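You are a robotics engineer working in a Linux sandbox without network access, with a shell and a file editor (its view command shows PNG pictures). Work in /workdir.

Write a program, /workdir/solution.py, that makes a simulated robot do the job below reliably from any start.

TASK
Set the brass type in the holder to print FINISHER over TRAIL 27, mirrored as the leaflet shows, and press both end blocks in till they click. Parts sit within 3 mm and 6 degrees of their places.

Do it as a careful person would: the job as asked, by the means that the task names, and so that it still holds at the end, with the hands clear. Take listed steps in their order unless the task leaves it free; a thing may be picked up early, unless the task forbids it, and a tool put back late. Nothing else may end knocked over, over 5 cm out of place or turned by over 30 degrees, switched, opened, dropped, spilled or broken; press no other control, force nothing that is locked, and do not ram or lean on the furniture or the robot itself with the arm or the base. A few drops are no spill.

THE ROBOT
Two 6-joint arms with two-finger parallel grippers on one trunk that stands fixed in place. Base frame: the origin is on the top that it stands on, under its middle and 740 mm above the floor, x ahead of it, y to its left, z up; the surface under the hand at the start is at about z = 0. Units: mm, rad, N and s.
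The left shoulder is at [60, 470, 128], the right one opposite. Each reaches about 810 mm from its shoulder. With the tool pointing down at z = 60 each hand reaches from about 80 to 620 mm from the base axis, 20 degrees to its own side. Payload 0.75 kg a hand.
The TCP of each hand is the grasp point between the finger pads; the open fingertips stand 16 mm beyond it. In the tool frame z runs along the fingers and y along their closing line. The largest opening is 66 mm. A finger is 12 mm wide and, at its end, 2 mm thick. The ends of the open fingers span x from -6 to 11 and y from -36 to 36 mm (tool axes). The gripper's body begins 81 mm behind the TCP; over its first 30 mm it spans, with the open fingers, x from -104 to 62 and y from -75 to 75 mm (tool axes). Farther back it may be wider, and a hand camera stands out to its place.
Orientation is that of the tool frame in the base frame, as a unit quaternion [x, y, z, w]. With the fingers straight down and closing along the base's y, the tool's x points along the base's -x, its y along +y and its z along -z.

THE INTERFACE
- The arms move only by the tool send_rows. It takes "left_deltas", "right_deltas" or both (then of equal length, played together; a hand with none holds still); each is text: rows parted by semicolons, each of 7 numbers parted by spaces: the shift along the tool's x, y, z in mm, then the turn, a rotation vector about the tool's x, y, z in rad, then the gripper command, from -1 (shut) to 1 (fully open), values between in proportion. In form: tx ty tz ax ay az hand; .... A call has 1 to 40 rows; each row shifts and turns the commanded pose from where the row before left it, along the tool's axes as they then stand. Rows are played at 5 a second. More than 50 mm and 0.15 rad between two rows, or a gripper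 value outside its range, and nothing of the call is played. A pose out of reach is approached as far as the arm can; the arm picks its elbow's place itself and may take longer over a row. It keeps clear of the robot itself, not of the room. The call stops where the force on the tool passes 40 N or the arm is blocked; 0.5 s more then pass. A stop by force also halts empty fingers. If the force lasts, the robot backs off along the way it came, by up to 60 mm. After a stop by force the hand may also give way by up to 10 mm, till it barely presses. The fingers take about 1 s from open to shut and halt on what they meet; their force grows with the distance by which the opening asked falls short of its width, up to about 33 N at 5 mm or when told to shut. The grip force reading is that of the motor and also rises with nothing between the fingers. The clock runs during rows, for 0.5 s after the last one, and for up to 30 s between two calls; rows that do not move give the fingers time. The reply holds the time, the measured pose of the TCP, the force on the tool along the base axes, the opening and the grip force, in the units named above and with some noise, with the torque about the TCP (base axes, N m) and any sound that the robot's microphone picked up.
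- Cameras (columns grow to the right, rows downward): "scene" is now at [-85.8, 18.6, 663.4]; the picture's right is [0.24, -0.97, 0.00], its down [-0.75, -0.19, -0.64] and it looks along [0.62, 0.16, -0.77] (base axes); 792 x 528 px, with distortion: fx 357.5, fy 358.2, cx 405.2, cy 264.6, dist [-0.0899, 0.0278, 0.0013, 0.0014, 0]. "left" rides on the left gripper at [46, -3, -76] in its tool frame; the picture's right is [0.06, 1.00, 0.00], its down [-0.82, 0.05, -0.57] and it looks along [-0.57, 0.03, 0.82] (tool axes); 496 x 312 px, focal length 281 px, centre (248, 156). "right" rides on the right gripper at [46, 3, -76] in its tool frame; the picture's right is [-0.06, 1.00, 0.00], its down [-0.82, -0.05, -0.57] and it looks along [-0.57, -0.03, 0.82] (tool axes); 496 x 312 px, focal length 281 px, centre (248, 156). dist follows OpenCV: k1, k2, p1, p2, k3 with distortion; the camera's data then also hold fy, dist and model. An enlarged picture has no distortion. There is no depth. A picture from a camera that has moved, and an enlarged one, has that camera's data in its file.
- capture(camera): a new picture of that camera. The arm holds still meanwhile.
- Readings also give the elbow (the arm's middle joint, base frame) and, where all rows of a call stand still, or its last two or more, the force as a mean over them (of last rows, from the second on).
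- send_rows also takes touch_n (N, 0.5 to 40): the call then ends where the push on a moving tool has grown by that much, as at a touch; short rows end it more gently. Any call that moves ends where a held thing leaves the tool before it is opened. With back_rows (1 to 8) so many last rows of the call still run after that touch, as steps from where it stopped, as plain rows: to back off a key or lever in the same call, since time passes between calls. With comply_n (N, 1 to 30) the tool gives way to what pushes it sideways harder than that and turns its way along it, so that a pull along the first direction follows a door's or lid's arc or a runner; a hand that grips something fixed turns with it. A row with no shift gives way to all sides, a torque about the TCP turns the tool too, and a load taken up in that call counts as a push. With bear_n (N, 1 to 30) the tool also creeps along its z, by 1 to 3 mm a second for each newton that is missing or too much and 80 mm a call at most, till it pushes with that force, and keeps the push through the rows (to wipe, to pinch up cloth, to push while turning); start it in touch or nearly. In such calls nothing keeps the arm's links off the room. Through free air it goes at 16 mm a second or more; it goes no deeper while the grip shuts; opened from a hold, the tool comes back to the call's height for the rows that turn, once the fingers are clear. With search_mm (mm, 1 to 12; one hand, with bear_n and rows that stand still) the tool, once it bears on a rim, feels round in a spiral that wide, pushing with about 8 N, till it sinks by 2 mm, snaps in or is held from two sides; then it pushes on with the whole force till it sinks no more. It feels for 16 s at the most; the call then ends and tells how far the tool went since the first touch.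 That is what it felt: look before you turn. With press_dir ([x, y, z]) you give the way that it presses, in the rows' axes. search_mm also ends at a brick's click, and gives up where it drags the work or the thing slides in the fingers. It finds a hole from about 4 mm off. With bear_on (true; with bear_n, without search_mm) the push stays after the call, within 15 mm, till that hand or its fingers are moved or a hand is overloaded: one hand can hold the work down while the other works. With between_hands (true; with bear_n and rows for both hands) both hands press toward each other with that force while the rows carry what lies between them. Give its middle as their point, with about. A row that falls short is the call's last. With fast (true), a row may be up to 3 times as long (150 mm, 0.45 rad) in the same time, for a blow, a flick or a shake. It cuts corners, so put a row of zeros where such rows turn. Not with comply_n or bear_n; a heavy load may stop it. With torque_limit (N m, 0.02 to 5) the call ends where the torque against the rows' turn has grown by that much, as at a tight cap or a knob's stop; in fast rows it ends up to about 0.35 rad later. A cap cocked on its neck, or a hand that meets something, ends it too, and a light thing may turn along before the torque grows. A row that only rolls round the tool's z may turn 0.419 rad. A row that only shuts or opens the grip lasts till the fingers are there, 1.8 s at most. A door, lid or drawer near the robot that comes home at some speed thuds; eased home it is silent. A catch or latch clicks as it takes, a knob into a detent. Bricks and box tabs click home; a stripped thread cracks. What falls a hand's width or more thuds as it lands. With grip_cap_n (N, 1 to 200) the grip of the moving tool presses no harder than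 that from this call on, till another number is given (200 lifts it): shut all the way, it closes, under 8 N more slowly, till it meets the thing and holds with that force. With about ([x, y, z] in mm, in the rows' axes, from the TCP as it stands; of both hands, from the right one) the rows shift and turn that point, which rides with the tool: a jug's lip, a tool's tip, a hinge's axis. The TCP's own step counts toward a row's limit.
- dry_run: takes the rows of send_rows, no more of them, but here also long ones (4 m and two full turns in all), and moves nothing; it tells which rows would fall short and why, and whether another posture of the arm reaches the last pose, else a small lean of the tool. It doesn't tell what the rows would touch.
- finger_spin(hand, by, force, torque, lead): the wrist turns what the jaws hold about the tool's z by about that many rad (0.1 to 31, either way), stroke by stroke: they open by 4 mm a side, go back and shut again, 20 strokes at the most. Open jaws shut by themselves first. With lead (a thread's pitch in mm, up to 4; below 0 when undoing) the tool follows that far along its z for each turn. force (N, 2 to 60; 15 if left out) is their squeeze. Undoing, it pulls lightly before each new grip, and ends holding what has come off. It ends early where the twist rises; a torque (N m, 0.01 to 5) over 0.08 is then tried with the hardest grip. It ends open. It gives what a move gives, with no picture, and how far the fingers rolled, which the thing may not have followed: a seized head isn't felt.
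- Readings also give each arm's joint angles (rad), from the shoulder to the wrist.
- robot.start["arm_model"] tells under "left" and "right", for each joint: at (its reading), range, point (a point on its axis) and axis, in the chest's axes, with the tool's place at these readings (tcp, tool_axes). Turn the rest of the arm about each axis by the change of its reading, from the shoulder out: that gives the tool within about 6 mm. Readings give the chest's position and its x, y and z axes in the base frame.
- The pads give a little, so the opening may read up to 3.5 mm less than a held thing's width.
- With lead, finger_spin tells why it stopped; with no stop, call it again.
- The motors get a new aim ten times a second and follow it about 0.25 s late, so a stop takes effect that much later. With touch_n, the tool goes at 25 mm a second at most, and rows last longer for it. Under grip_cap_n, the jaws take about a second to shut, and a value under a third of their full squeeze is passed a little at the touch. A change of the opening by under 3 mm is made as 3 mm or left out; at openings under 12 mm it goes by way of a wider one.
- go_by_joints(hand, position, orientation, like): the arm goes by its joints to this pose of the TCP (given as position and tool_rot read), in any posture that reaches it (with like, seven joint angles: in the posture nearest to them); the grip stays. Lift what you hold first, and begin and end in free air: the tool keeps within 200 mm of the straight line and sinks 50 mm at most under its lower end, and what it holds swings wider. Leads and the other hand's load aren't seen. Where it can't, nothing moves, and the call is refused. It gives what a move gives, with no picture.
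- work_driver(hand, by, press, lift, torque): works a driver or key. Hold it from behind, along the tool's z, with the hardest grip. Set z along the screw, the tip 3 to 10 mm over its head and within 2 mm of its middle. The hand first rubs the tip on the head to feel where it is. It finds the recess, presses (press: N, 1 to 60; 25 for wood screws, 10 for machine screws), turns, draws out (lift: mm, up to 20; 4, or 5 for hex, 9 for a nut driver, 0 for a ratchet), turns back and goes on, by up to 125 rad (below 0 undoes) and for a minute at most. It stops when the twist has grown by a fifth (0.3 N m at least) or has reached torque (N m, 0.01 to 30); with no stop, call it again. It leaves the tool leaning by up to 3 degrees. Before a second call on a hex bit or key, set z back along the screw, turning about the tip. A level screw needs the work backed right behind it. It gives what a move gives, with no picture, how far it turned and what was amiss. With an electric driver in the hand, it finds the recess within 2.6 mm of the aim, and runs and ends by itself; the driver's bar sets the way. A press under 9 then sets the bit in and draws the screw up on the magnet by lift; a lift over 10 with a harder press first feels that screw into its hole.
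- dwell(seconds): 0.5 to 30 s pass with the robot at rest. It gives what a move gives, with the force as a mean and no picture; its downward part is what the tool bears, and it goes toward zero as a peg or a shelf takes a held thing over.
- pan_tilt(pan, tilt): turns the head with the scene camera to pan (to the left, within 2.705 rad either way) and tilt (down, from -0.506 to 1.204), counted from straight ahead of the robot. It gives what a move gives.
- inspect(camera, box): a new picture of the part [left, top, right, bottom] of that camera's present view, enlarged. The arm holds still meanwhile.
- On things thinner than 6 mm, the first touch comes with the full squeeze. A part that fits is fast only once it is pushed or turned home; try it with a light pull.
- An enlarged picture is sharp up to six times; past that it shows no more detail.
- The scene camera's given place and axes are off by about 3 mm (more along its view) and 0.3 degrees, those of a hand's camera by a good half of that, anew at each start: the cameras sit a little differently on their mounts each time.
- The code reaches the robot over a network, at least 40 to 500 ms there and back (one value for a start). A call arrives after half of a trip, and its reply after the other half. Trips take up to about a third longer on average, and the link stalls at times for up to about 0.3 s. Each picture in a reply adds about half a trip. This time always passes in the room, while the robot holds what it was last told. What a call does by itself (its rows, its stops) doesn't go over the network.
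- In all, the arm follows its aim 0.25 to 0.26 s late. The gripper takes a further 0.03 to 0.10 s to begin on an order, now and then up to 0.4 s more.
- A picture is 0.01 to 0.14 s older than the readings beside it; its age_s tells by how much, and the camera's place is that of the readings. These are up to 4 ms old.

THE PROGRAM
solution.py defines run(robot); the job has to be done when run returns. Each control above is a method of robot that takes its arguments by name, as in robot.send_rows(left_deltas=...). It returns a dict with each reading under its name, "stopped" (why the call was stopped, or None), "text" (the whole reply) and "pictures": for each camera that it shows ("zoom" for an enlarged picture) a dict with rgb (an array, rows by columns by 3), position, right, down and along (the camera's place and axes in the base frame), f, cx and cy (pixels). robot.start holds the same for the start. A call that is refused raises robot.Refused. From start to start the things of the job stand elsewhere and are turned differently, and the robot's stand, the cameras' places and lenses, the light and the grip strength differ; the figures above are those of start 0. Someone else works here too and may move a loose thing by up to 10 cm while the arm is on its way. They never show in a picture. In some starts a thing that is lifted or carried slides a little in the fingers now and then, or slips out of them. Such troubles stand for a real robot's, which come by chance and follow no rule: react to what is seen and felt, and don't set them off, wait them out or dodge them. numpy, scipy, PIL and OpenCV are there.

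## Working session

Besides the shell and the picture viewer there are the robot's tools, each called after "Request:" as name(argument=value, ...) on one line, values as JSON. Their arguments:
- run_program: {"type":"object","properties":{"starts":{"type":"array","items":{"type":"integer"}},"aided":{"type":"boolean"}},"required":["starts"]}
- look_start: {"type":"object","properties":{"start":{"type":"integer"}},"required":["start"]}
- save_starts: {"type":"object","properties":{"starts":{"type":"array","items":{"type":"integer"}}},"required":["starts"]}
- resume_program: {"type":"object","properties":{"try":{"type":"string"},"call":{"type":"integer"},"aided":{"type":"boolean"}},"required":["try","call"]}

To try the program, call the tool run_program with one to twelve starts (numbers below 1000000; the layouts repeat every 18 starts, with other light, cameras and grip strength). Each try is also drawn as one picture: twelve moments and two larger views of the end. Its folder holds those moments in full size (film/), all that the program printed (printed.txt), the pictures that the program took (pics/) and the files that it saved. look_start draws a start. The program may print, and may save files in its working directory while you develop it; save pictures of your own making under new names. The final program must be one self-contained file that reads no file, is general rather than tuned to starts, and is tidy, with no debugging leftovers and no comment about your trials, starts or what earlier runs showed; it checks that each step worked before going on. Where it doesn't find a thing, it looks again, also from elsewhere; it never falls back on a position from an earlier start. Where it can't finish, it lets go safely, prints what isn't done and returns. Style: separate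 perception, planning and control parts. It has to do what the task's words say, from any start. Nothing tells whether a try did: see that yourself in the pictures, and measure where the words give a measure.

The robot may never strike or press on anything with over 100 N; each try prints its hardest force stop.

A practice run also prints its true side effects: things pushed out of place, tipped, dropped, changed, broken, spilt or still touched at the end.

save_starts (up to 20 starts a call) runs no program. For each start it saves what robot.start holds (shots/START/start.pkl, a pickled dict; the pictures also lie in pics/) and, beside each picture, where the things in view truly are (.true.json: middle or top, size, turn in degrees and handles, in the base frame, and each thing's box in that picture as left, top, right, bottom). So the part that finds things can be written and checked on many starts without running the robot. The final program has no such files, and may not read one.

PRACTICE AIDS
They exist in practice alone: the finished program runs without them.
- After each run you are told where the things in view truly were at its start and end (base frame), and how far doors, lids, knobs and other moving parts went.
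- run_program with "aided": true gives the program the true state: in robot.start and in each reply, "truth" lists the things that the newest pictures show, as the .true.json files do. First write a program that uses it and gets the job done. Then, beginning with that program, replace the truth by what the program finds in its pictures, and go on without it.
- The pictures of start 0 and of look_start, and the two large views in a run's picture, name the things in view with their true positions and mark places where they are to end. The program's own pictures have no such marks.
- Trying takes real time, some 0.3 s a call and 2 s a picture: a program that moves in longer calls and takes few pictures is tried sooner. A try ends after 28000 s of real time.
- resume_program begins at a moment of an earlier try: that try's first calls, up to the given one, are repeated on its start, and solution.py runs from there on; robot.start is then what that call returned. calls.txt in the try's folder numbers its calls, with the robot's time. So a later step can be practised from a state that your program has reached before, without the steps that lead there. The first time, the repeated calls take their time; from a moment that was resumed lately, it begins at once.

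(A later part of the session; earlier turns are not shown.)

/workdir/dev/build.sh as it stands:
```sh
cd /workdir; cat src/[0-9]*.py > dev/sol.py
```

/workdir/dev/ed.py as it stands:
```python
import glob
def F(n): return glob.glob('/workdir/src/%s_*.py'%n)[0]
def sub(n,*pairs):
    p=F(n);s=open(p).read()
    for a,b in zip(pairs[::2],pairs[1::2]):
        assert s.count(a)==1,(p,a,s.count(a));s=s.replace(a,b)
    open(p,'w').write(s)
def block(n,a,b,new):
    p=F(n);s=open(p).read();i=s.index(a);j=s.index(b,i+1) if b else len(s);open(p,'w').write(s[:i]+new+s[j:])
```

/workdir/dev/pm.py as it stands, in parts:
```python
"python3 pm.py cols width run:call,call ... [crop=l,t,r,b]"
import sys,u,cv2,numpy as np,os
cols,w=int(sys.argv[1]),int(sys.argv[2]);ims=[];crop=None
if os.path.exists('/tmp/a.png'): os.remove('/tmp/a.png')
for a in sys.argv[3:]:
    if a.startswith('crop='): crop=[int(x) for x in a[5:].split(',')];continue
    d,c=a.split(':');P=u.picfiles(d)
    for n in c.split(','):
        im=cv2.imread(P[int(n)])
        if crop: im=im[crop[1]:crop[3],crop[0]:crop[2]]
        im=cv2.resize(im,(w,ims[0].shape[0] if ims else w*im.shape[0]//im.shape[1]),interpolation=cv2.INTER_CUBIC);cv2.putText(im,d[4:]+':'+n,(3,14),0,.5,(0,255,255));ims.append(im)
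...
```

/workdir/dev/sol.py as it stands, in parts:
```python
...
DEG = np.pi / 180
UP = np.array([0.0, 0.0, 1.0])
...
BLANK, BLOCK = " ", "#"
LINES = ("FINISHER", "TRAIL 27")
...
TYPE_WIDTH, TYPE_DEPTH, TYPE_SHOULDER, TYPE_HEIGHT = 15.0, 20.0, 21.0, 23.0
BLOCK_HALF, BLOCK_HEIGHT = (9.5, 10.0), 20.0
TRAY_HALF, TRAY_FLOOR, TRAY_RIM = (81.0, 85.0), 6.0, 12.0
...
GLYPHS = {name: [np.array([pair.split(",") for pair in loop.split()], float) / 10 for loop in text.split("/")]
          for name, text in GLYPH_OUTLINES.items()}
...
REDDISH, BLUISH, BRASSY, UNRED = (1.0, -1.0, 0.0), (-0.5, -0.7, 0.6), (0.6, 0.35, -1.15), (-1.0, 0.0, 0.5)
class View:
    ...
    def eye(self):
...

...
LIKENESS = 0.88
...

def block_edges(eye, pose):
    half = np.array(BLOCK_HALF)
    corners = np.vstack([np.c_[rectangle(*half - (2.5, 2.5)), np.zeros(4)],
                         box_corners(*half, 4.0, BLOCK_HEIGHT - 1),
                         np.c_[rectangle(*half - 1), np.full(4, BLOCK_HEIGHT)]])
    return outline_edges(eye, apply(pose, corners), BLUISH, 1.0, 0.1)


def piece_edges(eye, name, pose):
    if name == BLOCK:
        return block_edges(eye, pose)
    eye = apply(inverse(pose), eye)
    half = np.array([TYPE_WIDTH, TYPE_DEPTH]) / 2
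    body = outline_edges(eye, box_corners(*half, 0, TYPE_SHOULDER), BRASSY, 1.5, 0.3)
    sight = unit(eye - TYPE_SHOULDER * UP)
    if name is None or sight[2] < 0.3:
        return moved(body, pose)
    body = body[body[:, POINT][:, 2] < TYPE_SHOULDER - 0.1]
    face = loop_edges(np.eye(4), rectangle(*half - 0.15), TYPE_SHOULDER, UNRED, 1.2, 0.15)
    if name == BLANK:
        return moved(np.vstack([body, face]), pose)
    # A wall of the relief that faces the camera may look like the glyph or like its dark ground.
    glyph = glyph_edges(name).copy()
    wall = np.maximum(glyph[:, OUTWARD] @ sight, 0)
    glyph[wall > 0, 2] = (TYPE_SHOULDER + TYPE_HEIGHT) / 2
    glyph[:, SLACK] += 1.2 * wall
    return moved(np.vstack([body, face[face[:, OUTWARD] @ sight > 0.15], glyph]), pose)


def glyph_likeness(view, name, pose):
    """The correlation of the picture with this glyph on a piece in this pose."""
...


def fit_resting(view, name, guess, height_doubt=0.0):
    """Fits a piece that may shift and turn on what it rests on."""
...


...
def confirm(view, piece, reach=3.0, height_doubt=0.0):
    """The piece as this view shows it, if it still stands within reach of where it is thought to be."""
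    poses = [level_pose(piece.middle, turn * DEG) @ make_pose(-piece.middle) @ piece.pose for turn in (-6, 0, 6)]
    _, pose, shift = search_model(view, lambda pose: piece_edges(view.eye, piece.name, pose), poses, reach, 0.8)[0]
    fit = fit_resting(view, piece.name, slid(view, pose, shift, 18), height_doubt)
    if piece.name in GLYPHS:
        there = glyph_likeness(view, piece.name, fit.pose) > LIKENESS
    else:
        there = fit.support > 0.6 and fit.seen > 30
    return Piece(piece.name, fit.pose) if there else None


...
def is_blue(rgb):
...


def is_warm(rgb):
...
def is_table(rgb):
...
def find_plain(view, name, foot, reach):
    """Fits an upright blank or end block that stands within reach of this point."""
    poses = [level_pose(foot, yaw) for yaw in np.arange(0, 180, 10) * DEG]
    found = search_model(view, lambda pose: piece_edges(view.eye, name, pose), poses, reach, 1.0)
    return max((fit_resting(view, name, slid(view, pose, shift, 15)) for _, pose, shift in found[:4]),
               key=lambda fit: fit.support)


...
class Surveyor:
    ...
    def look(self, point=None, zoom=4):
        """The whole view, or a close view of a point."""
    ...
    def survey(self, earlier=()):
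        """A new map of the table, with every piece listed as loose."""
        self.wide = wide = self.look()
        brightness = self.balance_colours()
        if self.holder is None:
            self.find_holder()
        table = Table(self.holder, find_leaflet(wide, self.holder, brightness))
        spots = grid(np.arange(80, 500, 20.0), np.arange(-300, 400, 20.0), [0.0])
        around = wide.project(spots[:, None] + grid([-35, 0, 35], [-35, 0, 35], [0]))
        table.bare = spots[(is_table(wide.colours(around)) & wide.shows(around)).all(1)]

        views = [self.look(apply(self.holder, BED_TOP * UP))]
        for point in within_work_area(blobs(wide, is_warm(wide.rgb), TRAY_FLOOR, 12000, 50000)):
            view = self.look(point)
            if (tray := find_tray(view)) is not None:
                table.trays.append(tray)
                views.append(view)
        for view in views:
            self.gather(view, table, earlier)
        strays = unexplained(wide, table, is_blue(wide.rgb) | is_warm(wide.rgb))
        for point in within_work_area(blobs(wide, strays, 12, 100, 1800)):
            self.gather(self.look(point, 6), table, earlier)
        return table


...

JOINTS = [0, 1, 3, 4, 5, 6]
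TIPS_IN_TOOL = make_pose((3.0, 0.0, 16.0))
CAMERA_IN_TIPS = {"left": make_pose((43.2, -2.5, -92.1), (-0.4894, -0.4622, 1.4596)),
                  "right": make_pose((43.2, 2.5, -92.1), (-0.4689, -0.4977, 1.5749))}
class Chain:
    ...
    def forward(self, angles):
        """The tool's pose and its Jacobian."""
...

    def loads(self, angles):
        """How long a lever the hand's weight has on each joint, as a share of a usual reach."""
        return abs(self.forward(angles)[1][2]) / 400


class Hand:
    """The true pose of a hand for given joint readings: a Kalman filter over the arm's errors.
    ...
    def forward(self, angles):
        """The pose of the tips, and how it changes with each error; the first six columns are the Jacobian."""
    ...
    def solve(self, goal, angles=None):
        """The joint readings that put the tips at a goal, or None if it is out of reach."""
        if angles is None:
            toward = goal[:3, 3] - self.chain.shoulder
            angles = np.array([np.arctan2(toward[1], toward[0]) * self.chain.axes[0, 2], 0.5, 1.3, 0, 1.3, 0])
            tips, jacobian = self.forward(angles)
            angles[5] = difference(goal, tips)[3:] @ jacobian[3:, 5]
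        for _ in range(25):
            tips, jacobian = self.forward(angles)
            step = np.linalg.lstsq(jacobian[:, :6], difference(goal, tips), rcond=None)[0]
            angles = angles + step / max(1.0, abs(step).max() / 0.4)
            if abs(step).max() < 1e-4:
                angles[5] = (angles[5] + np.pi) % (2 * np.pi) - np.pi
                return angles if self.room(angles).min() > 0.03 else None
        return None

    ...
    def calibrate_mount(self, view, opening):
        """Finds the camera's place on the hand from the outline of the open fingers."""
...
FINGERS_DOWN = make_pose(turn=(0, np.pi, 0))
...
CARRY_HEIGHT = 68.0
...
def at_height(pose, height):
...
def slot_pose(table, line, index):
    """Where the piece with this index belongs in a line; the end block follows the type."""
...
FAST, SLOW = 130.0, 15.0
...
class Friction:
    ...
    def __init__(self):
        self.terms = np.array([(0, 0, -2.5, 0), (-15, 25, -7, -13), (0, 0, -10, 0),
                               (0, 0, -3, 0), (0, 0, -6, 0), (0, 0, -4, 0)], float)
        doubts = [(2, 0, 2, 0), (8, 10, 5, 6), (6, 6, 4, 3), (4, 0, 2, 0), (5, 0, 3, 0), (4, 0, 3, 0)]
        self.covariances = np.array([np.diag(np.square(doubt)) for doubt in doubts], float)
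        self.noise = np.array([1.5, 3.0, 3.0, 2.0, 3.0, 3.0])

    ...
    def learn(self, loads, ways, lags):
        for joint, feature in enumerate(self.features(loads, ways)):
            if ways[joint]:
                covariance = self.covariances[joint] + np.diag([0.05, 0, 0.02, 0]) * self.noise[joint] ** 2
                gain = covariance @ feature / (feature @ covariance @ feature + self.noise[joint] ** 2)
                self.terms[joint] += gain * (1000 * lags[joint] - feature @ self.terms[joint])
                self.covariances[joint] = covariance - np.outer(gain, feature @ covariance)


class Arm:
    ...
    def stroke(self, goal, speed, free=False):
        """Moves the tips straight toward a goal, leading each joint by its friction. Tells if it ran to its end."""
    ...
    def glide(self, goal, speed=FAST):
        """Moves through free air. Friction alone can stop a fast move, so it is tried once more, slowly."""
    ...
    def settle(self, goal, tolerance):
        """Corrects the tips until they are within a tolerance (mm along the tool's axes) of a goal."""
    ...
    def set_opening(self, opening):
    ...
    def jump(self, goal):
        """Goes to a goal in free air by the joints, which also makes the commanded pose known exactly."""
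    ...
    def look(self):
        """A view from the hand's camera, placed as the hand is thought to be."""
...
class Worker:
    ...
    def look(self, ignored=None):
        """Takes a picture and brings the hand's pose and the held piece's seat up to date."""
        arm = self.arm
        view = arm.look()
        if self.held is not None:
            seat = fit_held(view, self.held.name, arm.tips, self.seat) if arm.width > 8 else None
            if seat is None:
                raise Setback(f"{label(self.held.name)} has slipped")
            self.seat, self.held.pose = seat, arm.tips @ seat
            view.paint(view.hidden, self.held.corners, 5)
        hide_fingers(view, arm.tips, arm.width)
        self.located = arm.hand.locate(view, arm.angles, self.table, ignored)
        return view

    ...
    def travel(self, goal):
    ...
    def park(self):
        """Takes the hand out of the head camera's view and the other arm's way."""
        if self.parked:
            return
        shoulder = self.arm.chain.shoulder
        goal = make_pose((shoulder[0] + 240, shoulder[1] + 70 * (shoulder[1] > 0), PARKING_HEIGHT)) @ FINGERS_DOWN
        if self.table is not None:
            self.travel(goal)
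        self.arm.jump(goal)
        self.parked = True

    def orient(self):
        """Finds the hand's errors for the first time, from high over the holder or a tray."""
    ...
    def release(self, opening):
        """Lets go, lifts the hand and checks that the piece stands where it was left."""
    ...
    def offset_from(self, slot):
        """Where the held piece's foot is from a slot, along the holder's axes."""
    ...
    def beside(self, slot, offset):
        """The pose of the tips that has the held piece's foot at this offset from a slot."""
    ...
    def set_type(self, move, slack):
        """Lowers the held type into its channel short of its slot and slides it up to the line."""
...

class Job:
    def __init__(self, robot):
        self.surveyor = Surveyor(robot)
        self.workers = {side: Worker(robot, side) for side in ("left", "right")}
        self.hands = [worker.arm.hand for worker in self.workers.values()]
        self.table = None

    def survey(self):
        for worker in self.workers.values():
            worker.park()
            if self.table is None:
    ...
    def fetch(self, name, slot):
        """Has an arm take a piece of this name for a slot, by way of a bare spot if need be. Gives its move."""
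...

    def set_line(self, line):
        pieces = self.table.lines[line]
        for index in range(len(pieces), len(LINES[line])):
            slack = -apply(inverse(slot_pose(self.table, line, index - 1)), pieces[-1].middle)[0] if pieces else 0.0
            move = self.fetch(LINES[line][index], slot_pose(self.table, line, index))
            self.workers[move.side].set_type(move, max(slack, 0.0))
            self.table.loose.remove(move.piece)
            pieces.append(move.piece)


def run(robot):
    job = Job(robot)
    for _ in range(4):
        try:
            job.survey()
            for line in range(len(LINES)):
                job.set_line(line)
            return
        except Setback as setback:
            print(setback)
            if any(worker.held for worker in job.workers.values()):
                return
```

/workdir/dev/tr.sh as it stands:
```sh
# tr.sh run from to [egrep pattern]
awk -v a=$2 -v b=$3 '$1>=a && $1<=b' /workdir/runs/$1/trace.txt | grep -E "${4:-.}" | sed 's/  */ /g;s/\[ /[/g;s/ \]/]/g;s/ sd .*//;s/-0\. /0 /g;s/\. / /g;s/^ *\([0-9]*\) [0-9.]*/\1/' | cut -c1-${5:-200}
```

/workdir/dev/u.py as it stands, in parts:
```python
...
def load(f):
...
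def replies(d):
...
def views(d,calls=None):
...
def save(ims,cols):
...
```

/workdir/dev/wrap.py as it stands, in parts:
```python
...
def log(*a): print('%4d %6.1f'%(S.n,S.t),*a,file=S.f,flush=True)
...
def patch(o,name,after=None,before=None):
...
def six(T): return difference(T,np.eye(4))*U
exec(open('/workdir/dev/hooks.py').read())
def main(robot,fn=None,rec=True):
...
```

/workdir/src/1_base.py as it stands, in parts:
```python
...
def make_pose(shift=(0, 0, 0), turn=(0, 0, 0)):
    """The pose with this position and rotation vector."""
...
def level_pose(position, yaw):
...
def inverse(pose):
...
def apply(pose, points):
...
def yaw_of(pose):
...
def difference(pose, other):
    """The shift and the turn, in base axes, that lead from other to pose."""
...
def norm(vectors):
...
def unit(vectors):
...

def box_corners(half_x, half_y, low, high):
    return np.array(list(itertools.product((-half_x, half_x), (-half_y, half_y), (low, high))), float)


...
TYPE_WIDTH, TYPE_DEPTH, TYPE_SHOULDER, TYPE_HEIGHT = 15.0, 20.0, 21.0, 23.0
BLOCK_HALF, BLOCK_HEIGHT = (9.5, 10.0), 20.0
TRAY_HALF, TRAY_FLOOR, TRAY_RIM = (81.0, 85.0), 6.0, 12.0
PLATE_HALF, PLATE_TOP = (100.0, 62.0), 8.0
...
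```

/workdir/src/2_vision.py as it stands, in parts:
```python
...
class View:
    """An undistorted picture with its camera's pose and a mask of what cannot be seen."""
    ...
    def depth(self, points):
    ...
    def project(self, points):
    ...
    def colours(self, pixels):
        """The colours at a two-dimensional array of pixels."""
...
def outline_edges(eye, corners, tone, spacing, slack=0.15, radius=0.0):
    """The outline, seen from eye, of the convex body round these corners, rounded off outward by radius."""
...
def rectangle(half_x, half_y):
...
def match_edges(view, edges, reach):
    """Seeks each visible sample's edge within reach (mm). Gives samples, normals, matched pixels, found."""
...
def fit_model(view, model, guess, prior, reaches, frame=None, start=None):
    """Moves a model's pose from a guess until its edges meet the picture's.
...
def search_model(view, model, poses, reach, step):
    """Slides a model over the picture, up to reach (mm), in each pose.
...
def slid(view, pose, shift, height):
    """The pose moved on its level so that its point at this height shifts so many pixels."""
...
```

```bash
cd /workdir/dev; wc -l sol.py; sh tr.sh 010_start0 15 30; for s in 16 2 3; do echo; sh tr.sh 010_start$s 0 999 'SETBACK|None|TEXT' | head -8; done; sh tr.sh 010_start2 0 999 'offset|held' | awk '{printf "%s | ", $0}' | head -c 2500
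```

```text
1425 sol.py
15 loc n220 s0.95 [0.3 -0.3 0.3 0.1 0.1 0.1]
16 glide l [183.8 261.1 68.] miss [0.6 0.1 1.2 -0.2 0 0.3] F12
17 loc n87 s0.92 [-1 1.6 0.9 1 -0.4 -0.1]
17 confirm '#' [2.2 0.2 -3 0 0 -0.6] s1.00 l0.74
18 glide l [185.8 262.2 25.] miss [-0.1 0.4 0.5 -0.3 -0.2 0.4] F8
19 loc n60 s1.00 [-0.2 -0.4 -0.3 0.1 0 0.1]
19 confirm '#' [0.6 0.6 0 0 0 -0.1] s1.00 l0.74
20 glide l [186.1 263 9.] miss [0.3 -0.1 0.4 -0.2 -0.1 0.1] F9
21 grip 0.0 w 18.9 f 32.5
22 glide l [185.7 263 68.] miss [-0.1 1.4 1.5 -0.4 0.1 -0.] F11
23 held None n108 s0.37
23 SETBACK an end block has slipped
23 cpu 7.646615529

40 confirm 'F' None s0.97 l0.83
40 SETBACK the F is not where it was
53 confirm 'F' None s0.98 l0.85
53 SETBACK the F is not where it was
66 confirm 'F' None s1.00 l0.86
66 SETBACK the F is not where it was
79 confirm 'F' None s0.98 l0.86
79 SETBACK the F is not where it was

81 confirm 'I' None s0.00 l-0.09
81 SETBACK the I is not where it was
392 SETBACK the I is not in sight
398 confirm 'I' None s0.64 l0.86
398 confirm 'A' None s0.84 l0.87
401 SETBACK the I is not in sight
408 SETBACK the I is not in sight

83 confirm 'I' None s1.00 l0.88
83 SETBACK the I is not where it was
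115 confirm 'I' None s1.00 l0.87
115 SETBACK the I is not where it was
130 confirm 'I' None s1.00 l0.87
130 SETBACK the I is not where it was
145 confirm 'I' None s1.00 l0.88
145 SETBACK the I is not where it was
24 held [0.3 -0.3 0.1 0 -7.9 -0.] n107 s0.94 | 27 held [0.3 -0.3 0.2 0 -7.9 -0.] n107 s1.00 | 48 held [-0.4 0.1 -1.7 0 -1.3 0.] n107 s0.90 | 50 held [-0.4 0.1 -1.7 0 -1.3 0.] n107 s0.91 | 52 held [-0.4 0.1 -1.8 0 -1.2 0.] n107 s1.00 | 55 held [-0.4 0.1 -1.8 0 -1.2 0.] n107 s1.00 | 55 offset [-4.2 -0.5 1.8] | 57 held [-0.4 0.1 -1.8 0 -1.1 0.1] n107 s1.00 | 57 offset [0.5 -0.3 1.7] | 70 held [-0.5 -0.2 0.6 0 -0.1 0.] n83 s1.00 | 73 held [-0.5 -0.3 0.6 0 -0.2 0.] n83 s1.00 | 97 held [1.2 -0.1 -3.9 0 -1.6 -0.] n83 s1.00 | 100 held [1.2 -0.2 -3.9 0 -1.6 -0.] n83 s1.00 | 116 held [0 0 0.6 0 0 0.] n83 s1.00 | 118 held [0.1 0 0.6 0 -0.1 -0.] n83 s1.00 | 120 held [0.1 0 0.6 0 -0.1 -0.] n83 s1.00 | 124 held [0.1 0 0.6 0 -0.1 -0.] n83 s1.00 | 124 offset [-3.7 0 1.] | 126 held [0.1 0 0.6 0 -0.2 -0.] n83 s1.00 | 126 offset [0 0.1 1.3] | 137 held [0.9 0 -0.6 0 -16 -0.] n105 s0.90 | 139 held [1 0 -0.6 0 -16 -0.] n121 s0.98 | 141 held [1 0 -0.6 0.1 -15.9 -0.] n121 s1.00 | 144 held [1 0 -0.6 0.1 -16 -0.1] n121 s0.93 | 144 offset [-2.5 0 1.7] | 146 held [0.9 0 -0.6 0.1 -16 -0.1] n121 s0.93 | 146 offset [-0.9 0.1 2.1] | 148 held [0.9 0 -0.5 0.1 -16 -0.1] n121 s0.94 | 148 offset [-0.8 -0.1 0.6] | 150 held [0.9 -0.1 -0.5 0.1 -16 -0.1] n121 s0.93 | 150 offset [-0.6 0 0.8] | 161 held [0.4 0 0.8 0 -25.5 -0.] n26 s1.00 | 164 held [0.5 0 0.8 0 -25.6 -0.] n26 s1.00 | 176 held [-0.7 0 -0.4 0 0 -0.] n83 s1.00 | 178 held [-0.7 0 -0.4 0 -0.1 -0.] n83 s1.00 | 180 held [-0.7 0 -0.5 0 -0.1 -0.1] n83 s1.00 | 183 held [-0.7 0 -0.5 0.1 -0.1 -0.1] n83 s1.00 | 183 offset [-3 0.4 3.7] | 185 held [-0.7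 0 -0.5 0 -0.2 -0.1] n83 s1.00 | 185 offset [0.2 0.3 1.1] | 198 held [-0.1 -0.2 -0.8 0 -0.1 0.] n112 s1.00 | 201 held [-0.1 -0.2 -0.8 -0.1 -0.2 0.] n112 s0.99 | 216 held [0.4 0 -0.3 0 -0.1 -0.] n112 s1.00 | 218 held [0.5 0 -0.2 0 -0.2 -0.] n112 s1.00 | 220 held [0.6 0 -0.2 0 -0.2 -0.1] n112 s1.00 | 224 held [0.6 0 -0.2 0.1 -0.3 -0.1] n112 s1.00 | 224 offset [-3.3 0.2 3.] | 226 held [0.6 0 -0.2 0 -0.3 -0.1] n112 s1.00 | 226 offset [-0.1 0.3 0.6] | 237 held [0.7 0.1 -0.3 0 0.1 0.] n113 s0.96 | 239 held [0.7 0.1 -0.3 0.1 0.1 -0.] n113 s0.99 | 241 held [0.8 0 -0.3 0.1 0.1 -0.] n113 s1.00 | 243 held [0.8 0.1 -0.3 0.1 0.1 -0.] n113 s1.00 | 243 offset [-3.3 -0.1 2.] | 245 held [0.8 0 -0.4 0.1 0.1 -0.] n113 s1.00 | 245 offset [0.4 0.2 0.3] | 260 held [-0.5 -0.2 0.6 0 -0.2 0.] n118 s0.91 | 263 held [-0.5 -0.2 0.6 -0.1 -0.2 0.] n118 s0.97 | 277 held [-0.3 0.1 -0.2 0 -0.3 -0.] n118 s0.92 | 279 held [-0.2 0.1 -
```

```bash
cd /workdir/dev; sh tr.sh 010_start2 378 400 'SURVEY|PUT|confirm|grip' 500; python3 pm.py 4 450 crop=100,0,400,200 010_start0:17,19,23 010_start16:40 010_start2:161,97 crop=0,0,792,528 010_start2:398,401;  python3 -c "
import u
st,L=u.replies('010_start0');print(L[21][2]['text'])"
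```

```text
390 grip 30.0 w 29.9 f 0.0
392 confirm 'A' [-1.4 -0.2 0 0 0 -0.3] s1.00 l0.96
398 confirm 'I' None s0.64 l0.86
398 confirm 'A' None s0.84 l0.87
t: 27.9
left_position: [189.1, 267.7, 84.0]
left_tool_rot: [-0.193, 0.981, 0.022, 0.001]
left_contact_force: [-0.8, -1.0, -10.8]
left_torque: [-0.21, -0.24, 0.02]
left_width: 19.8
left_grasp_force: 0.0
left_joint angles: [1.016, -0.234, 0.0, 2.328, -0.017, 1.087, 1.414]
left_elbow: [54.1, 480.0, 434.0]
right_position: [306.4, -470.3, 210.5]
right_tool_rot: [-0.003, 1.0, 0.0, -0.011]
right_contact_force: [13.2, -0.7, 2.6]
right_torque: [0.05, -0.42, 0.0]
right_width: 65.9
right_grasp_force: 0.0
right_joint angles: [-0.002, -0.356, 0.0, 1.993, 0.0, 1.525, -0.007]
right_elbow: [11.1, -470.1, 429.9]
left joints allow a turn about the tool's z of: [4.363, -1.571]
chest position: [0.1, -0.1, 127.8]
chest axes: [[1.0, 0.0, 0.0], [0.0, 1.0, 0.0], [0.0, 0.0, 1.0]]
head pan, tilt: [0.246, 0.881]
```

View /tmp/a.png

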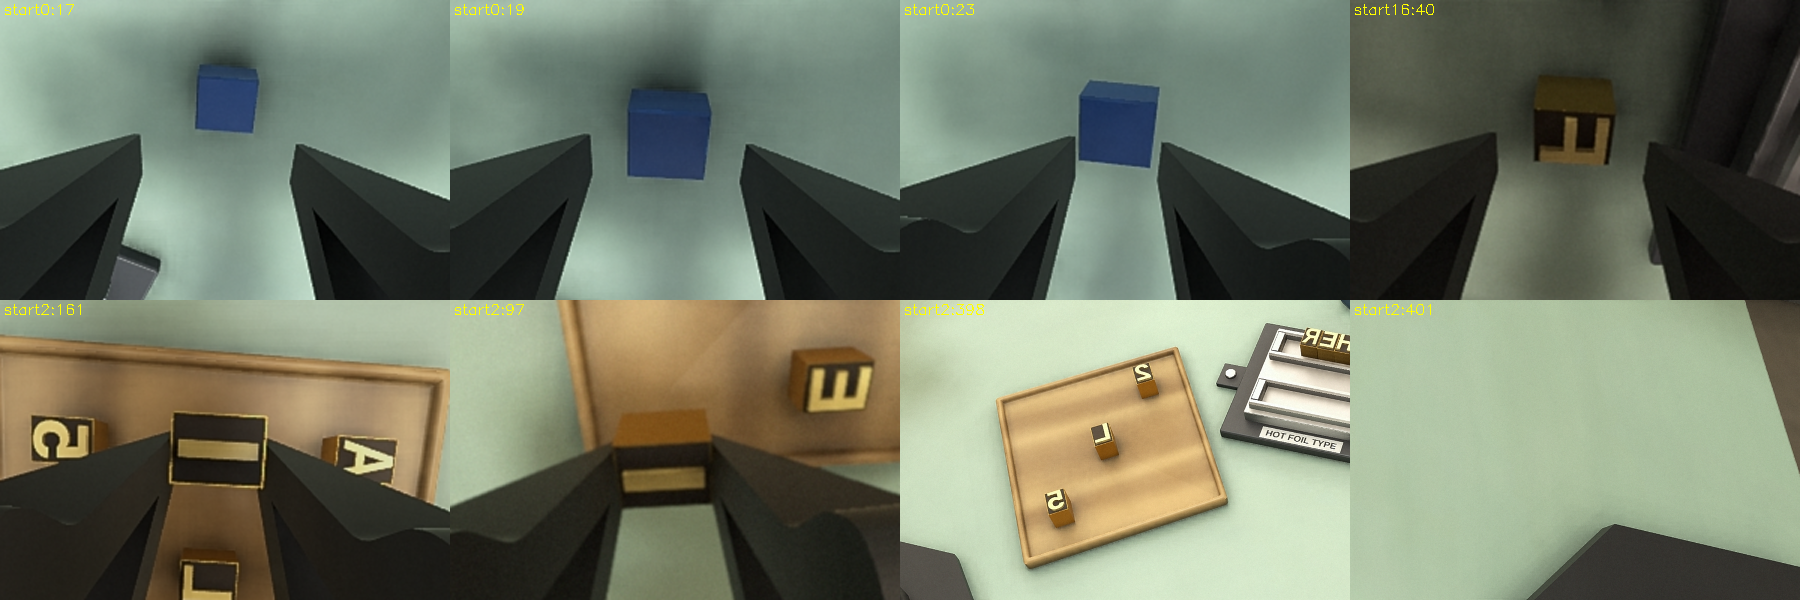

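```bash
cd /workdir/dev; python3 - <<'E'
from ed import *
sub(5,'''            toward = goal[:3, 3] - self.chain.shoulder
            angles = np.array([np.arctan2(toward[1], toward[0]) * self.chain.axes[0, 2], 0.5, 1.3, 0, 1.3, 0])
            tips, jacobian = self.forward(angles)
            angles[5] = difference(goal, tips)[3:] @ jacobian[3:, 5]
''','''            angles = self.chain.guess(goal @ inverse(TIPS_IN_TOOL))
''','''    def loads(self''','''    def guess(self, tool):
        """Rough joint angles for a pose of the tool, with the elbow up and the wrist bent down."""
        wrist = apply(tool @ inverse(self.tool), self.points[4]) - self.shoulder
        span = norm(self.points[2] - self.points[1]) + norm(self.points[4] - self.points[2])
        half_bend, rise = np.arccos(min(norm(wrist) / span, 0.99)), np.arcsin(unit(wrist)[2])
        angles = np.array([-np.arctan2(wrist[1], wrist[0]), 1.376 - rise - half_bend, 2 * half_bend + 0.195, 0, 1.3, 0])
        for _ in range(6):
            pose, jacobian = self.forward(angles)
            angles[3:5] += np.linalg.lstsq(jacobian[3:, 3:], np.cross(pose[:3, 2], tool[:3, 2]), rcond=0.05)[0][:2]
        angles[5] = -yaw_of(inverse(self.forward(angles)[0]) @ tool)
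        return angles

    def loads(self''')
sub(3,'''    if piece.name in GLYPHS:
        there = glyph_likeness(view, piece.name, fit.pose) > LIKENESS
    else:
        there = fit.support > 0.6 and fit.seen > 30
''','''    there = fit.support > 0.6 and fit.seen > 20
    if piece.name in GLYPHS:
        there = there and glyph_likeness(view, piece.name, fit.pose) > 0.7
''')
sub(4,'is_blue(wide.rgb) | is_warm(wide.rgb))','~is_table(wide.rgb))','strays, 12, 100, 1800','strays, 12, 150, 2500')
E
sh build.sh; cat > t8.py <<'E'
from wrap import *
import u
st=u.replies('010_start2')[0];rng=np.random.default_rng(0)
for side in('left','right'):
    h=Hand(st,side);c=h.chain;print(c.axes[0],c.limits[2],norm(c.points[2]-c.points[1]),norm(c.points[4]-c.points[2]));E=[]
    for i in range(300):
        a=rng.uniform(-1.3,1.3);T=level_pose(c.shoulder*(1,1,0)+rng.uniform(180,520)*np.array([np.cos(a),np.sin(a),0])+68*UP,rng.uniform(-3,3))@FINGERS_DOWN@make_pose(turn=(0,rng.uniform(-.8,.8)*(i%2),0))
        q=h.solve(T)
        if q is not None:E.append(abs(q-c.guess(T@inverse(TIPS_IN_TOOL))))
    print(len(E),np.max(E,0))
    for r in (200,470,500,520,540,560,575): print(r,h.solve(make_pose(c.shoulder*(1,1,0)+(r,0,68))@FINGERS_DOWN))
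E
python3 t8.py; sed -i 's/exp if abs.*else None/exp/' ../solution.py
```

```text
[ 0.  0. -1.] [0.03 3.11] 305.9142690362775 299.96819831442133
283 [0.   0.03 0.05 0.04 0.03 0.05]
200 [-0.   -0.39  2.47 -0.    1.07 -0.  ]
470 [-0.    0.46  1.41 -0.    1.28 -0.  ]
500 [ 0.    0.56  1.23 -0.    1.35 -0.  ]
520 [ 0.    0.64  1.09  0.    1.41 -0.  ]
540 [ 0.    0.73  0.93  0.    1.48 -0.  ]
560 [ 0.    0.84  0.73  0.    1.57 -0.  ]
575 [ 0.    0.96  0.5   0.    1.68 -0.  ]
[0. 0. 1.] [0.03 3.11] 305.87724662027415 300.04139714379414
279 [2.9  0.05 0.09 2.47 1.75 5.97]
200 [-0.   -0.39  2.46  0.    1.07 -0.  ]
470 [-0.    0.46  1.41  0.    1.28 -0.  ]
500 [-0.    0.56  1.23  0.    1.35 -0.  ]
520 [-0.    0.64  1.09  0.    1.41 -0.  ]
540 [-0.    0.73  0.93  0.    1.48 -0.  ]
560 [-0.    0.84  0.73  0.    1.57 -0.  ]
575 [-0.    0.96  0.5   0.    1.68 -0.  ]
```

Request:
run_program(starts=[3], aided=true)

```text
start 3: the program ran to its end; ended at 134 s after 89 calls; force stops 0; side effects: none; picture: runs/011_start3/film.png
truly, at the start (base frame, mm): letter f type middle [472.0, -35.0, 18.0], turned -112.0 degrees; letter i type middle [369.0, 432.0, 18.0], turned -66.0 degrees; letter n type middle [342.0, 370.0, 18.0], turned -66.0 degrees; letter i type middle [409.0, -58.0, 18.0], turned -112.0 degrees; letter s type middle [502.0, -95.0, 18.0], turned -112.0 degrees; letter h type middle [433.0, 411.0, 18.0], turned -66.0 degrees; letter e type middle [439.0, -118.0, 18.0], turned -112.0 degrees; letter r type middle [406.0, 350.0, 18.0], turned -66.0 degrees; letter t type middle [360.0, 329.0, 18.0], turned -66.0 degrees; letter r type middle [519.0, -53.0, 18.0], turned -112.0 degrees; letter a type middle [414.0, 452.0, 18.0], turned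 -66.0 degrees; letter i type middle [392.0, -99.0, 18.0], turned -112.0 degrees; letter l type middle [387.0, 391.0, 18.0], turned -66.0 degrees; blank space type middle [455.0, -76.0, 17.0], turned -112.0 degrees; figure two type middle [451.0, 370.0, 18.0], turned -66.0 degrees; figure seven type middle [426.0, -16.0, 18.0], turned -112.0 degrees
truly, at the end (base frame, mm): letter f type middle [472.0, -35.0, 18.0], turned -112.0 degrees; letter i type middle [369.0, 432.0, 18.0], turned -66.0 degrees; letter n type middle [342.0, 370.0, 18.0], turned -66.0 degrees; letter i type middle [409.0, -58.0, 18.0], turned -112.0 degrees; letter s type middle [502.0, -95.0, 18.0], turned -112.0 degrees; letter h type middle [433.0, 411.0, 18.0], turned -66.0 degrees; letter e type middle [439.0, -118.0, 18.0], turned -112.0 degrees; letter r type middle [406.0, 350.0, 18.0], turned -66.0 degrees; letter t type middle [360.0, 329.0, 18.0], turned -65.0 degrees; letter r type middle [519.0, -53.0, 18.0], turned -112.0 degrees; letter a type middle [414.0, 452.0, 18.0], turned -66.0 degrees; letter i type middle [392.0, -99.0, 18.0], turned -112.0 degrees; letter l type middle [387.0, 391.0, 18.0], turned -66.0 degrees; blank space type middle [455.0, -76.0, 17.0], turned -112.0 degrees; figure two type middle [451.0, 370.0, 18.0], turned -66.0 degrees; figure seven type middle [426.0, -16.0, 18.0], turned -112.0 degrees
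```

```bash
cd /workdir/dev; sh tr.sh 011_start3 0 999 'grip|held|confirm|SETB|REF'; python3 -c "
import u,cv2
V=u.views('011_start3');n=[k for k,v in V.items() if k>14 and v[0]['box'][0]>0];print(n)
u.save([cv2.resize(V[k][1]['rgb'][...,::-1],(540,350)) for k in n],3)"
```

```text
12 TAKE left '#' [138.6 248.6 -0.] -> [138.6 248.6 -0.] grip 0/-0 36.0
18 confirm '#' [1 5.3 3.7 0 0 -0.1] s0.67 l0.74
20 confirm '#' [0.9 3.2 1.6 0 0 0.8] s0.64 l0.74
22 grip 0.0 w 17.0 f 33.1
24 held [-3.5 -1.2 4.9 0 23.2 -0.1] n108 s0.67
33 PUT_DOWN left '#' [136 244 52.] -> [138.6 248.6 -0.] grip 0/-0 36.0
36 held [-3.1 1.2 4.5 0.1 20.6 -0.1] n115 s0.63
38 grip 36.0 w 36.0 f 0.0
40 confirm '#' [1.1 -0.9 0 0 0 0.8] s0.66 l0.74
40 TAKE left '#' [139.4 249.6 -0.] -> [139.4 249.6 -0.] grip 90/-0 35.0
42 confirm '#' [2.7 3.1 3.4 0 0 -1.2] s0.81 l0.74
44 confirm '#' [1.5 0.1 0.9 0 0 -0.3] s0.79 l0.74
47 grip 0.0 w 19.0 f 32.9
49 held [-0.2 0 0.1 -0.1 0 90.] n108 s0.76
58 PUT_DOWN left '#' [133.3 246.3 55.6] -> [139.4 249.6 -0.] grip 90/-0 35.0
61 held [0 0.1 4.2 -10.5 -10.2 89.6] n78 s0.85
63 grip 35.0 w 35.0 f 0.1
65 confirm '#' [-1.6 -1.7 3.7 0 0 0.8] s0.81 l0.74
65 TAKE left 'T' [362.1 324.3 6.] -> [362.1 324.3 6.] grip 0/-0 36.0
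67 confirm 'T' [1 0 -1.1 0 0 -0.2] s1.00 l0.95
69 confirm 'T' [0.1 0 -0.6 0 0 0.] s1.00 l0.93
71 grip 0.0 w 19.0 f 33.4
73 held [0.4 0 0 0 0 -0.] n95 s0.98
82 PUT_DOWN left 'T' [361.5 322.7 54.6] -> [362.1 324.3 6.] grip 0/-0 36.0
85 held [0.5 0 0.1 0 -0.1 -0.] n95 s0.98
87 grip 36.0 w 36.0 f 0.1
89 confirm 'T' [0.3 0 -1.3 0 0 0.2] s1.00 l0.95
[25, 29, 31, 50, 54, 56, 74, 78, 80]
```

View /tmp/a.png

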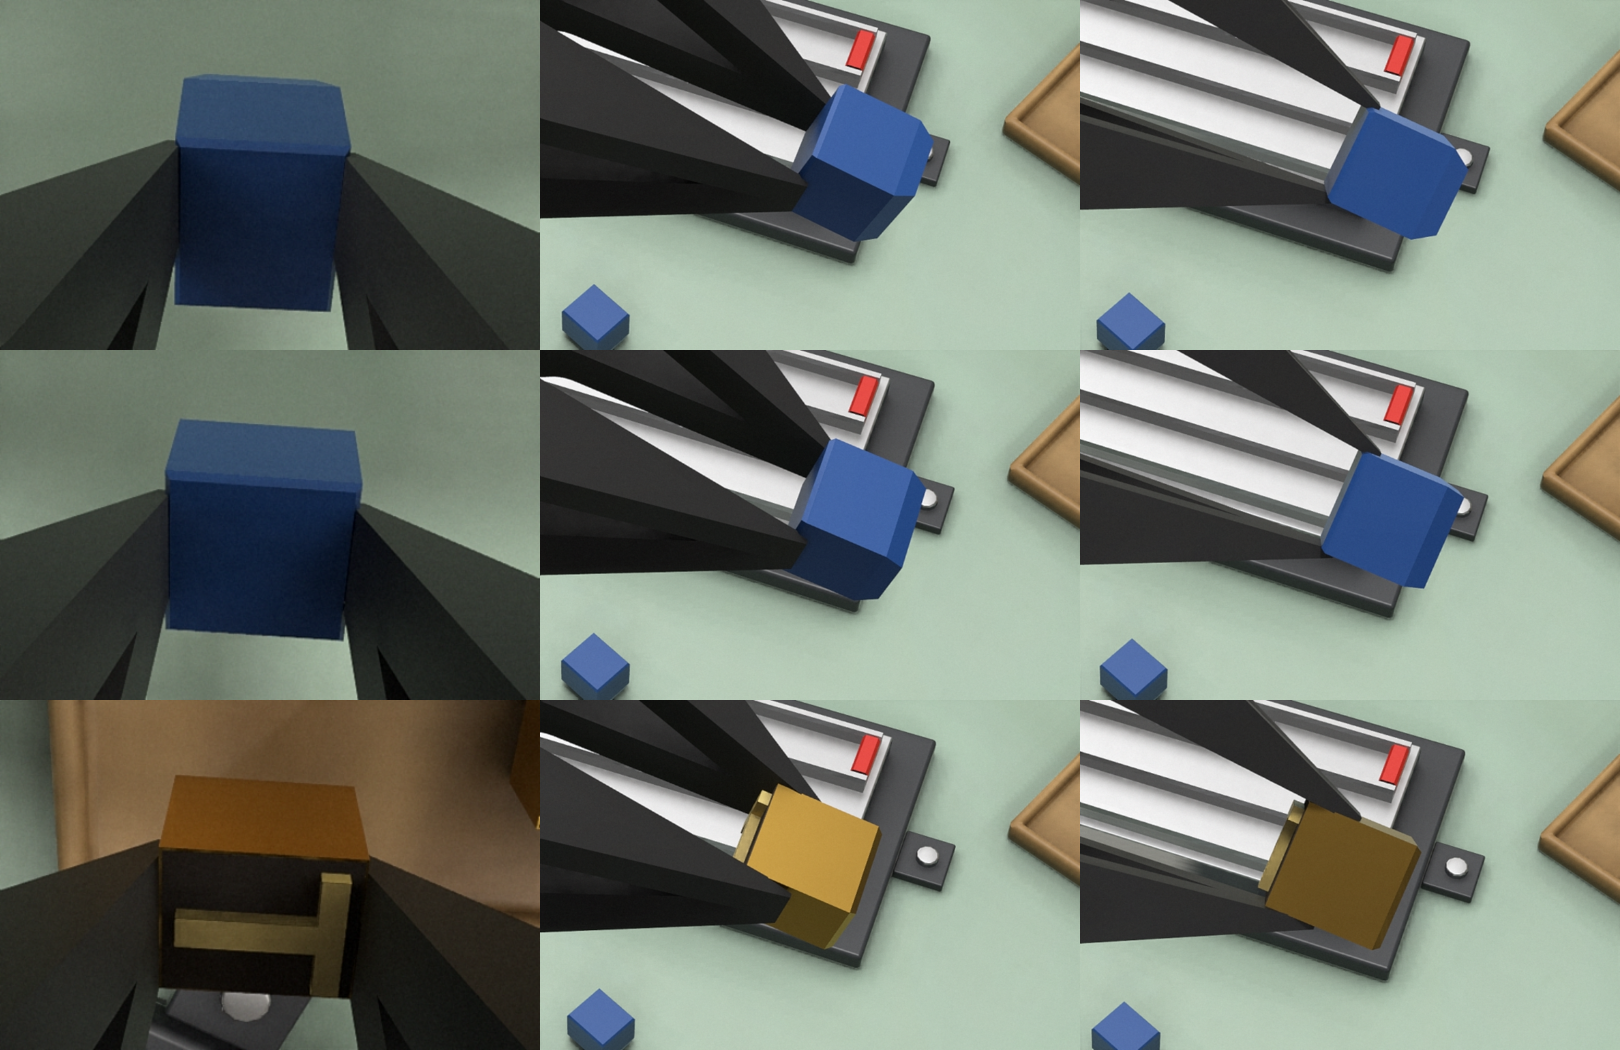

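```bash
cd /workdir/dev; cat > t9.py <<'E'
from wrap import *
import u
from scipy.optimize import least_squares
V=u.views('011_start3');st=u.replies('011_start3')[0];h=Hand(st,'left');h.calibrate_mount(View(V[2][1]),65.9)
def shape(p):
    H,t,a,b,c,e=p;r=lambda x,y,z:np.c_[rectangle(x,y),np.full(4,z)]
    return np.vstack([r(9-a,10-b,0),r(9,10,t),r(9,10,H-e),r(9-c,10,H)])
p0=np.array([20,3.5,2.5,1.2,1,1.]);D=[]
for n,turn in ((25,90),(29,90),(31,90),(50,0),(54,0),(56,0)):
    v=View(V[n][1]);r=V[n][2]
    if n in(25,50): v.pose=h.mount;tips=np.eye(4)
    else: tips=h.forward(np.array(r['left_joint angles'])[JOINTS])[0]
    G=[tips@inverse(level_pose(UP*z,turn*DEG)@FINGERS_DOWN) for z in (13,16,19)]
    m=lambda T:outline_edges(v.eye,apply(T,shape(p0)),(-.7,-.3,1),.5,.1)
    _,T,sh=search_model(v,m,G,14,.6)[0];T=make_pose(v.pose[:3,:2]@sh*v.depth(T[:3,3])/v.focal)@T
    D.append([v,fit_model(v,m,T,[5,5,5,.1,.1,.1],(2,1,.6,.5)).pose])
p=p0
for it in range(3):
    pts=[]
    for v,T in D:
        e,nn,t,f=match_edges(v,outline_edges(v.eye,apply(T,shape(p)),(-.7,-.3,1),.3,.1),.7)
        out=v.colours((t+5*nn)[None])[0];pts.append(t[f&(out[:,1]>58)])
    def res(x):
        R=[]
        for i,((v,T),t) in enumerate(zip(D,pts)):
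            P=v.project(apply(T@make_pose(x[6+6*i:9+6*i],x[9+6*i:12+6*i]/20),shape(x[:6])));from scipy.spatial import ConvexHull
            E=ConvexHull(P).equations;R.append((t@E[:,:2].T+E[:,2]).max(1)*v.depth(T[:3,3])/v.focal)
        return np.concatenate(R)
    s=least_squares(res,np.r_[p,np.zeros(36)],loss='cauchy',f_scale=.08,max_nfev=30);p=s.x[:6];print(p,np.median(abs(s.fun)))
    for i,d in enumerate(D): d[1]=d[1]@make_pose(s.x[6+6*i:9+6*i],s.x[9+6*i:12+6*i]/20)
E
python3 t9.py; python3 - <<'E'
import pickle,numpy as np
np.set_printoptions(precision=2,suppress=True,linewidth=200)
for d in ('010_start2','010_start3','010_start16','011_start3','009_start0'):
    D=[x for x in pickle.load(open(f'/workdir/runs/{d}/data.pkl','rb')) if x[0]=='mv']
    for side in ('left','right'):
        X=[x for x in D if x[1]==side and x[9] is not None]
        if len(X)<15: continue
        print(d,side,len(X),'rms miss',np.sqrt(np.mean([x[7]**2 for x in X],0)),'maxF',max(np.linalg.norm(x[8]) for x in X))
        o=[]
        for j in range(6):
            A=np.array([[1,x[9][0][j],x[9][1][j],x[9][1][j]*x[9][0][j],x[9][2][j]*1e3] for x in X if x[9][1][j] and abs(x[6][j]-x[4][j])>.004])
            c=np.linalg.solve(A[:,:4].T@A[:,:4]+np.diag([0,.1,0,.1]),A[:,:4].T@A[:,4]);o.append('%s L%.1f s%.1f'%(np.round(c),A[:,1].mean(),(A[:,4]-A[:,:4]@c).std()))
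        print('  ',*o)
E
```

```text
[19.81  3.93  2.42  0.84  0.92  0.47] 0.01959871824175489
[19.82  3.9   2.43  0.88  0.99  0.57] 0.020096027114470442
[19.82  3.89  2.43  0.88  0.95  0.6 ] 0.019639005332424273
010_start2 left 111 rms miss [0.83 0.81 1.24 0.14 0.21 0.19] maxF 25.24856431562001
   [ 0.  0. -2.  0.] L0.0 s2.1 [  0.  20.  -5. -12.] L1.0 s3.2 [  4.   5. -12.   3.] L0.7 s4.0 [ 0.  0. -1. -2.] L0.0 s1.9 [ -1. -10.  -5.   3.] L0.0 s3.7 [-0.  0. -4. -0.] L0.0 s3.1
010_start2 right 53 rms miss [0.85 0.9  1.58 0.15 0.2  0.19] maxF 30.076236466685785
   [-0.  0. -2.  0.] L0.0 s2.0 [  5.  16. -13.  -6.] L1.2 s2.5 [ 11.  -5. -16.  11.] L0.8 s4.6 [ 0. -0. -0. -2.] L0.0 s2.3 [-0.  2. -3.  2.] L0.1 s3.6 [ 0. -0. -3. -0.] L0.0 s3.5
010_start3 left 28 rms miss [0.86 0.87 1.56 0.13 0.24 0.2 ] maxF 23.588344579473986
   [-1.  0. -1.  0.] L0.0 s1.8 [ 18.   6. -24.   2.] L1.1 s3.0 [  6.   3. -11.   4.] L0.7 s4.3 [-0. -0. -1.  0.] L0.0 s2.1 [-1. -2. -3.  0.] L0.0 s3.5 [ 1.  0. -1. -0.] L0.0 s3.9
010_start3 right 28 rms miss [1.24 0.95 1.91 0.15 0.31 0.17] maxF 28.414256984830697
   [-2.  0. -2.  0.] L0.0 s1.6 [ -1.  21. -10.  -9.] L1.2 s4.3 [ 2.  8. -6. -0.] L0.7 s6.9 [ 1. -1. -2. -1.] L0.0 s2.9 [-0.  2. -3.  7.] L0.0 s5.3 [-1. -0. -5. -0.] L0.0 s3.0
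010_start16 left 16 rms miss [0.69 0.47 1.57 0.16 0.28 0.2 ] maxF 18.651005334833833
   [ 1.  0. -4.  0.] L0.0 s2.1 [ 20.   4. -27.   4.] L1.0 s2.6 [ 4.  4. -8.  3.] L0.7 s3.4 [-1.  0.  0. -0.] L0.0 s1.3 [ 0. -1. -4.  3.] L0.0 s3.3 [ 0.  0. -4. -0.] L0.0 s2.4
011_start3 left 27 rms miss [1.06 0.87 1.34 0.18 0.26 0.21] maxF 15.339817469578964
   [ 0.  0. -2.  0.] L0.0 s2.1 [-4. 25. -9. -6.] L0.7 s2.6 [ 4.  3. -6. -3.] L0.6 s2.2 [-0. -3. -3. -6.] L0.0 s2.9 [-0. -4. -4.  1.] L0.0 s2.3 [ 0. -0. -3.  0.] L0.0 s3.5
```

```bash
cd /workdir/dev; python3 - <<'E'
from ed import *
sub(5,'''        angles = np.array([-np.arctan2(wrist[1], wrist[0]), 1.376 - rise - half_bend, 2 * half_bend + 0.195, 0, 1.3, 0])
''','''        swing = np.arctan2(wrist[1], wrist[0]) * self.axes[0, 2]
        angles = np.array([swing, np.pi / 2 - CRANK - rise - half_bend, CRANK + 2 * half_bend, 0, 1.3, 0])
''','''        angles[5] = -yaw_of(inverse(self.forward(angles)[0]) @ tool)
''','''        angles[5] = yaw_of(inverse(pose) @ tool) * (jacobian[3:, 5] @ pose[:3, 2])
''','''JOINTS = [0, 1, 3, 4, 5, 6]
''','''JOINTS = [0, 1, 3, 4, 5, 6]
CRANK = 0.195  # the elbow's reading with the arm straight
''')
sub(1,'(9.5, 10.0), 20.0','(9.0, 10.0), 20.0')
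block(3,'def block_edges','def piece_edges','''def block_edges(eye, pose):
    return outline_edges(eye, apply(pose, BLOCK_SHAPE), BLUISH, 1.0, 0.1)


''')
sub(3,'outline_edges(eye, box_corners(*half, 0, TYPE_SHOULDER), BRASSY','outline_edges(eye, TYPE_SHAPE, BRASSY')
sub(1,'''def box_corners(half_x, half_y, low, high):
    return np.array(list(itertools.product((-half_x, half_x), (-half_y, half_y), (low, high))), float)
''','''def stacked_corners(*levels):
    """The corners of level rectangles, each given by its two half sizes and its height."""
    return np.array([(x * sx, y * sy, z) for x, y, z in levels for sx in (-1, 1) for sy in (-1, 1)], float)


def box_corners(half_x, half_y, low, high):
    return stacked_corners((half_x, half_y, low), (half_x, half_y, high))
''','''TRAY_HALF, TRAY''','''TYPE_SHAPE = stacked_corners((6.5, 9, 0), (7.5, 10, 1.2), (7.5, 10, TYPE_SHOULDER))
BLOCK_SHAPE = stacked_corners((6.5, 9, 0), (9, 10, 4), (9, 10, 19.3), (8, 10, BLOCK_HEIGHT))
TRAY_HALF, TRAY''')
sub(4,'''    found = search_model(view, lambda pose: piece_edges(view.eye, name, pose), poses, reach, 1.0)
    return max((fit_resting(view, name, slid(view, pose, shift, 15)) for _, pose, shift in found[:4]),
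               key=lambda fit: fit.support)
''','''    found = search_model(view, lambda pose: piece_edges(view.eye, name, pose), poses, reach, 1.0)
    return max((fit_resting(view, name, slid(view, pose, shift, 15) @ level_pose((0, 0, 0), turn))
                for _, pose, shift in found[:4] for turn in (0, np.pi / 2)), key=lambda fit: fit.support)
''')
sub(7,'''[(0, 0, -2.5, 0), (-15, 25, -7, -13), (0, 0, -10, 0),
                               (0, 0, -3, 0), (0, 0, -6, 0), (0, 0, -4, 0)]''','''[(0, 0, -2, 0), (-1, 22, -9, -10), (4, 4, -8, 0),
                               (0, 0, -1, 0), (0, 0, -4, 0), (0, 0, -3, 0)]''','[(2, 0, 2, 0), (8, 10, 5, 6), (6, 6, 4, 3), (4, 0, 2, 0), (5, 0, 3, 0), (4, 0, 3, 0)]','[(1, 0, 1, 0), (5, 8, 4, 5), (4, 4, 3, 2), (1, 0, 1, 0), (2, 0, 2, 0), (1, 0, 2, 0)]',
'[1.5, 3.0, 3.0, 2.0, 3.0, 3.0]','[2.0, 3.0, 4.0, 2.0, 3.5, 3.5]','[0.05, 0, 0.02, 0]','[0.01, 0, 0.01, 0]')
sub(8,'''

class Job:''','''
    def set_block(self, move, slack):
        arm, slot, back = self.arm, move.goal, -slack / 2 - 1.0
        self.travel(at_height(self.beside(slot, (back, 0, 0)), CARRY_HEIGHT))
        self.look()
        arm.settle(self.beside(slot, (back - 1, 0, 25)), (1.0, 1.5, 3))
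        arm.glide(self.beside(slot, (back, 0, 12)), 2 * SLOW)
        self.look()
        arm.settle(self.beside(slot, (back, 0, 11)), (1.0, 0.8, 2))
        for z in (6, 3, 0, -3, -6, -9, -12):
            ok = arm.stroke(self.beside(slot, (back, 0, z)), SLOW)
            self.look()
            self.offset_from(slot)
            if not ok or "click" in arm.reply["text"]:
                break
        self.release(30.0)


class Job:''','''            move = self.fetch(LINES[line][index], slot_pose(self.table, line, index))
            self.workers[move.side].set_type(move, max(slack, 0.0))
''','''            move = self.fetch((LINES[line] + BLOCK)[index], slot_pose(self.table, line, index))
            worker = self.workers[move.side]
            (worker.set_block if move.piece.name == BLOCK else worker.set_type)(move, max(slack, 0.0))
''','def set_line(self, line):','def set_line(self, line, count):','range(len(pieces), len(LINES[line]))','range(len(pieces), count)','''            for line in range(len(LINES)):
                job.set_line(line)
''','''            for count, line in itertools.product((8, 9), range(len(LINES))):
                job.set_line(line, count)
            job.survey()
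''')
sub(8,'''        self.arm.jump(goal)
''','''        self.arm.jump(goal)
        if self.arm.opening < 30:
            self.arm.set_opening(40.0)
''','''            if seat is None:
''','''            if seat is None:
                self.held = None
''')
open('hooks.py','a').write('''patch(sol.Job,'survey',lambda r,b,j:[log('LINE',' '.join('%s(%.1f,%.1f,%.0f)'%(p.name,*six(inverse(slot_pose(j.table,l,i))@p.pose)[[0,1,5]]) for i,p in enumerate(L))) for l,L in enumerate(j.table.lines) if L])
''')
E
sh build.sh; sed -i 's/main(robot,exp)/main(robot)/' ../solution.py
```

```text
(no output)
```

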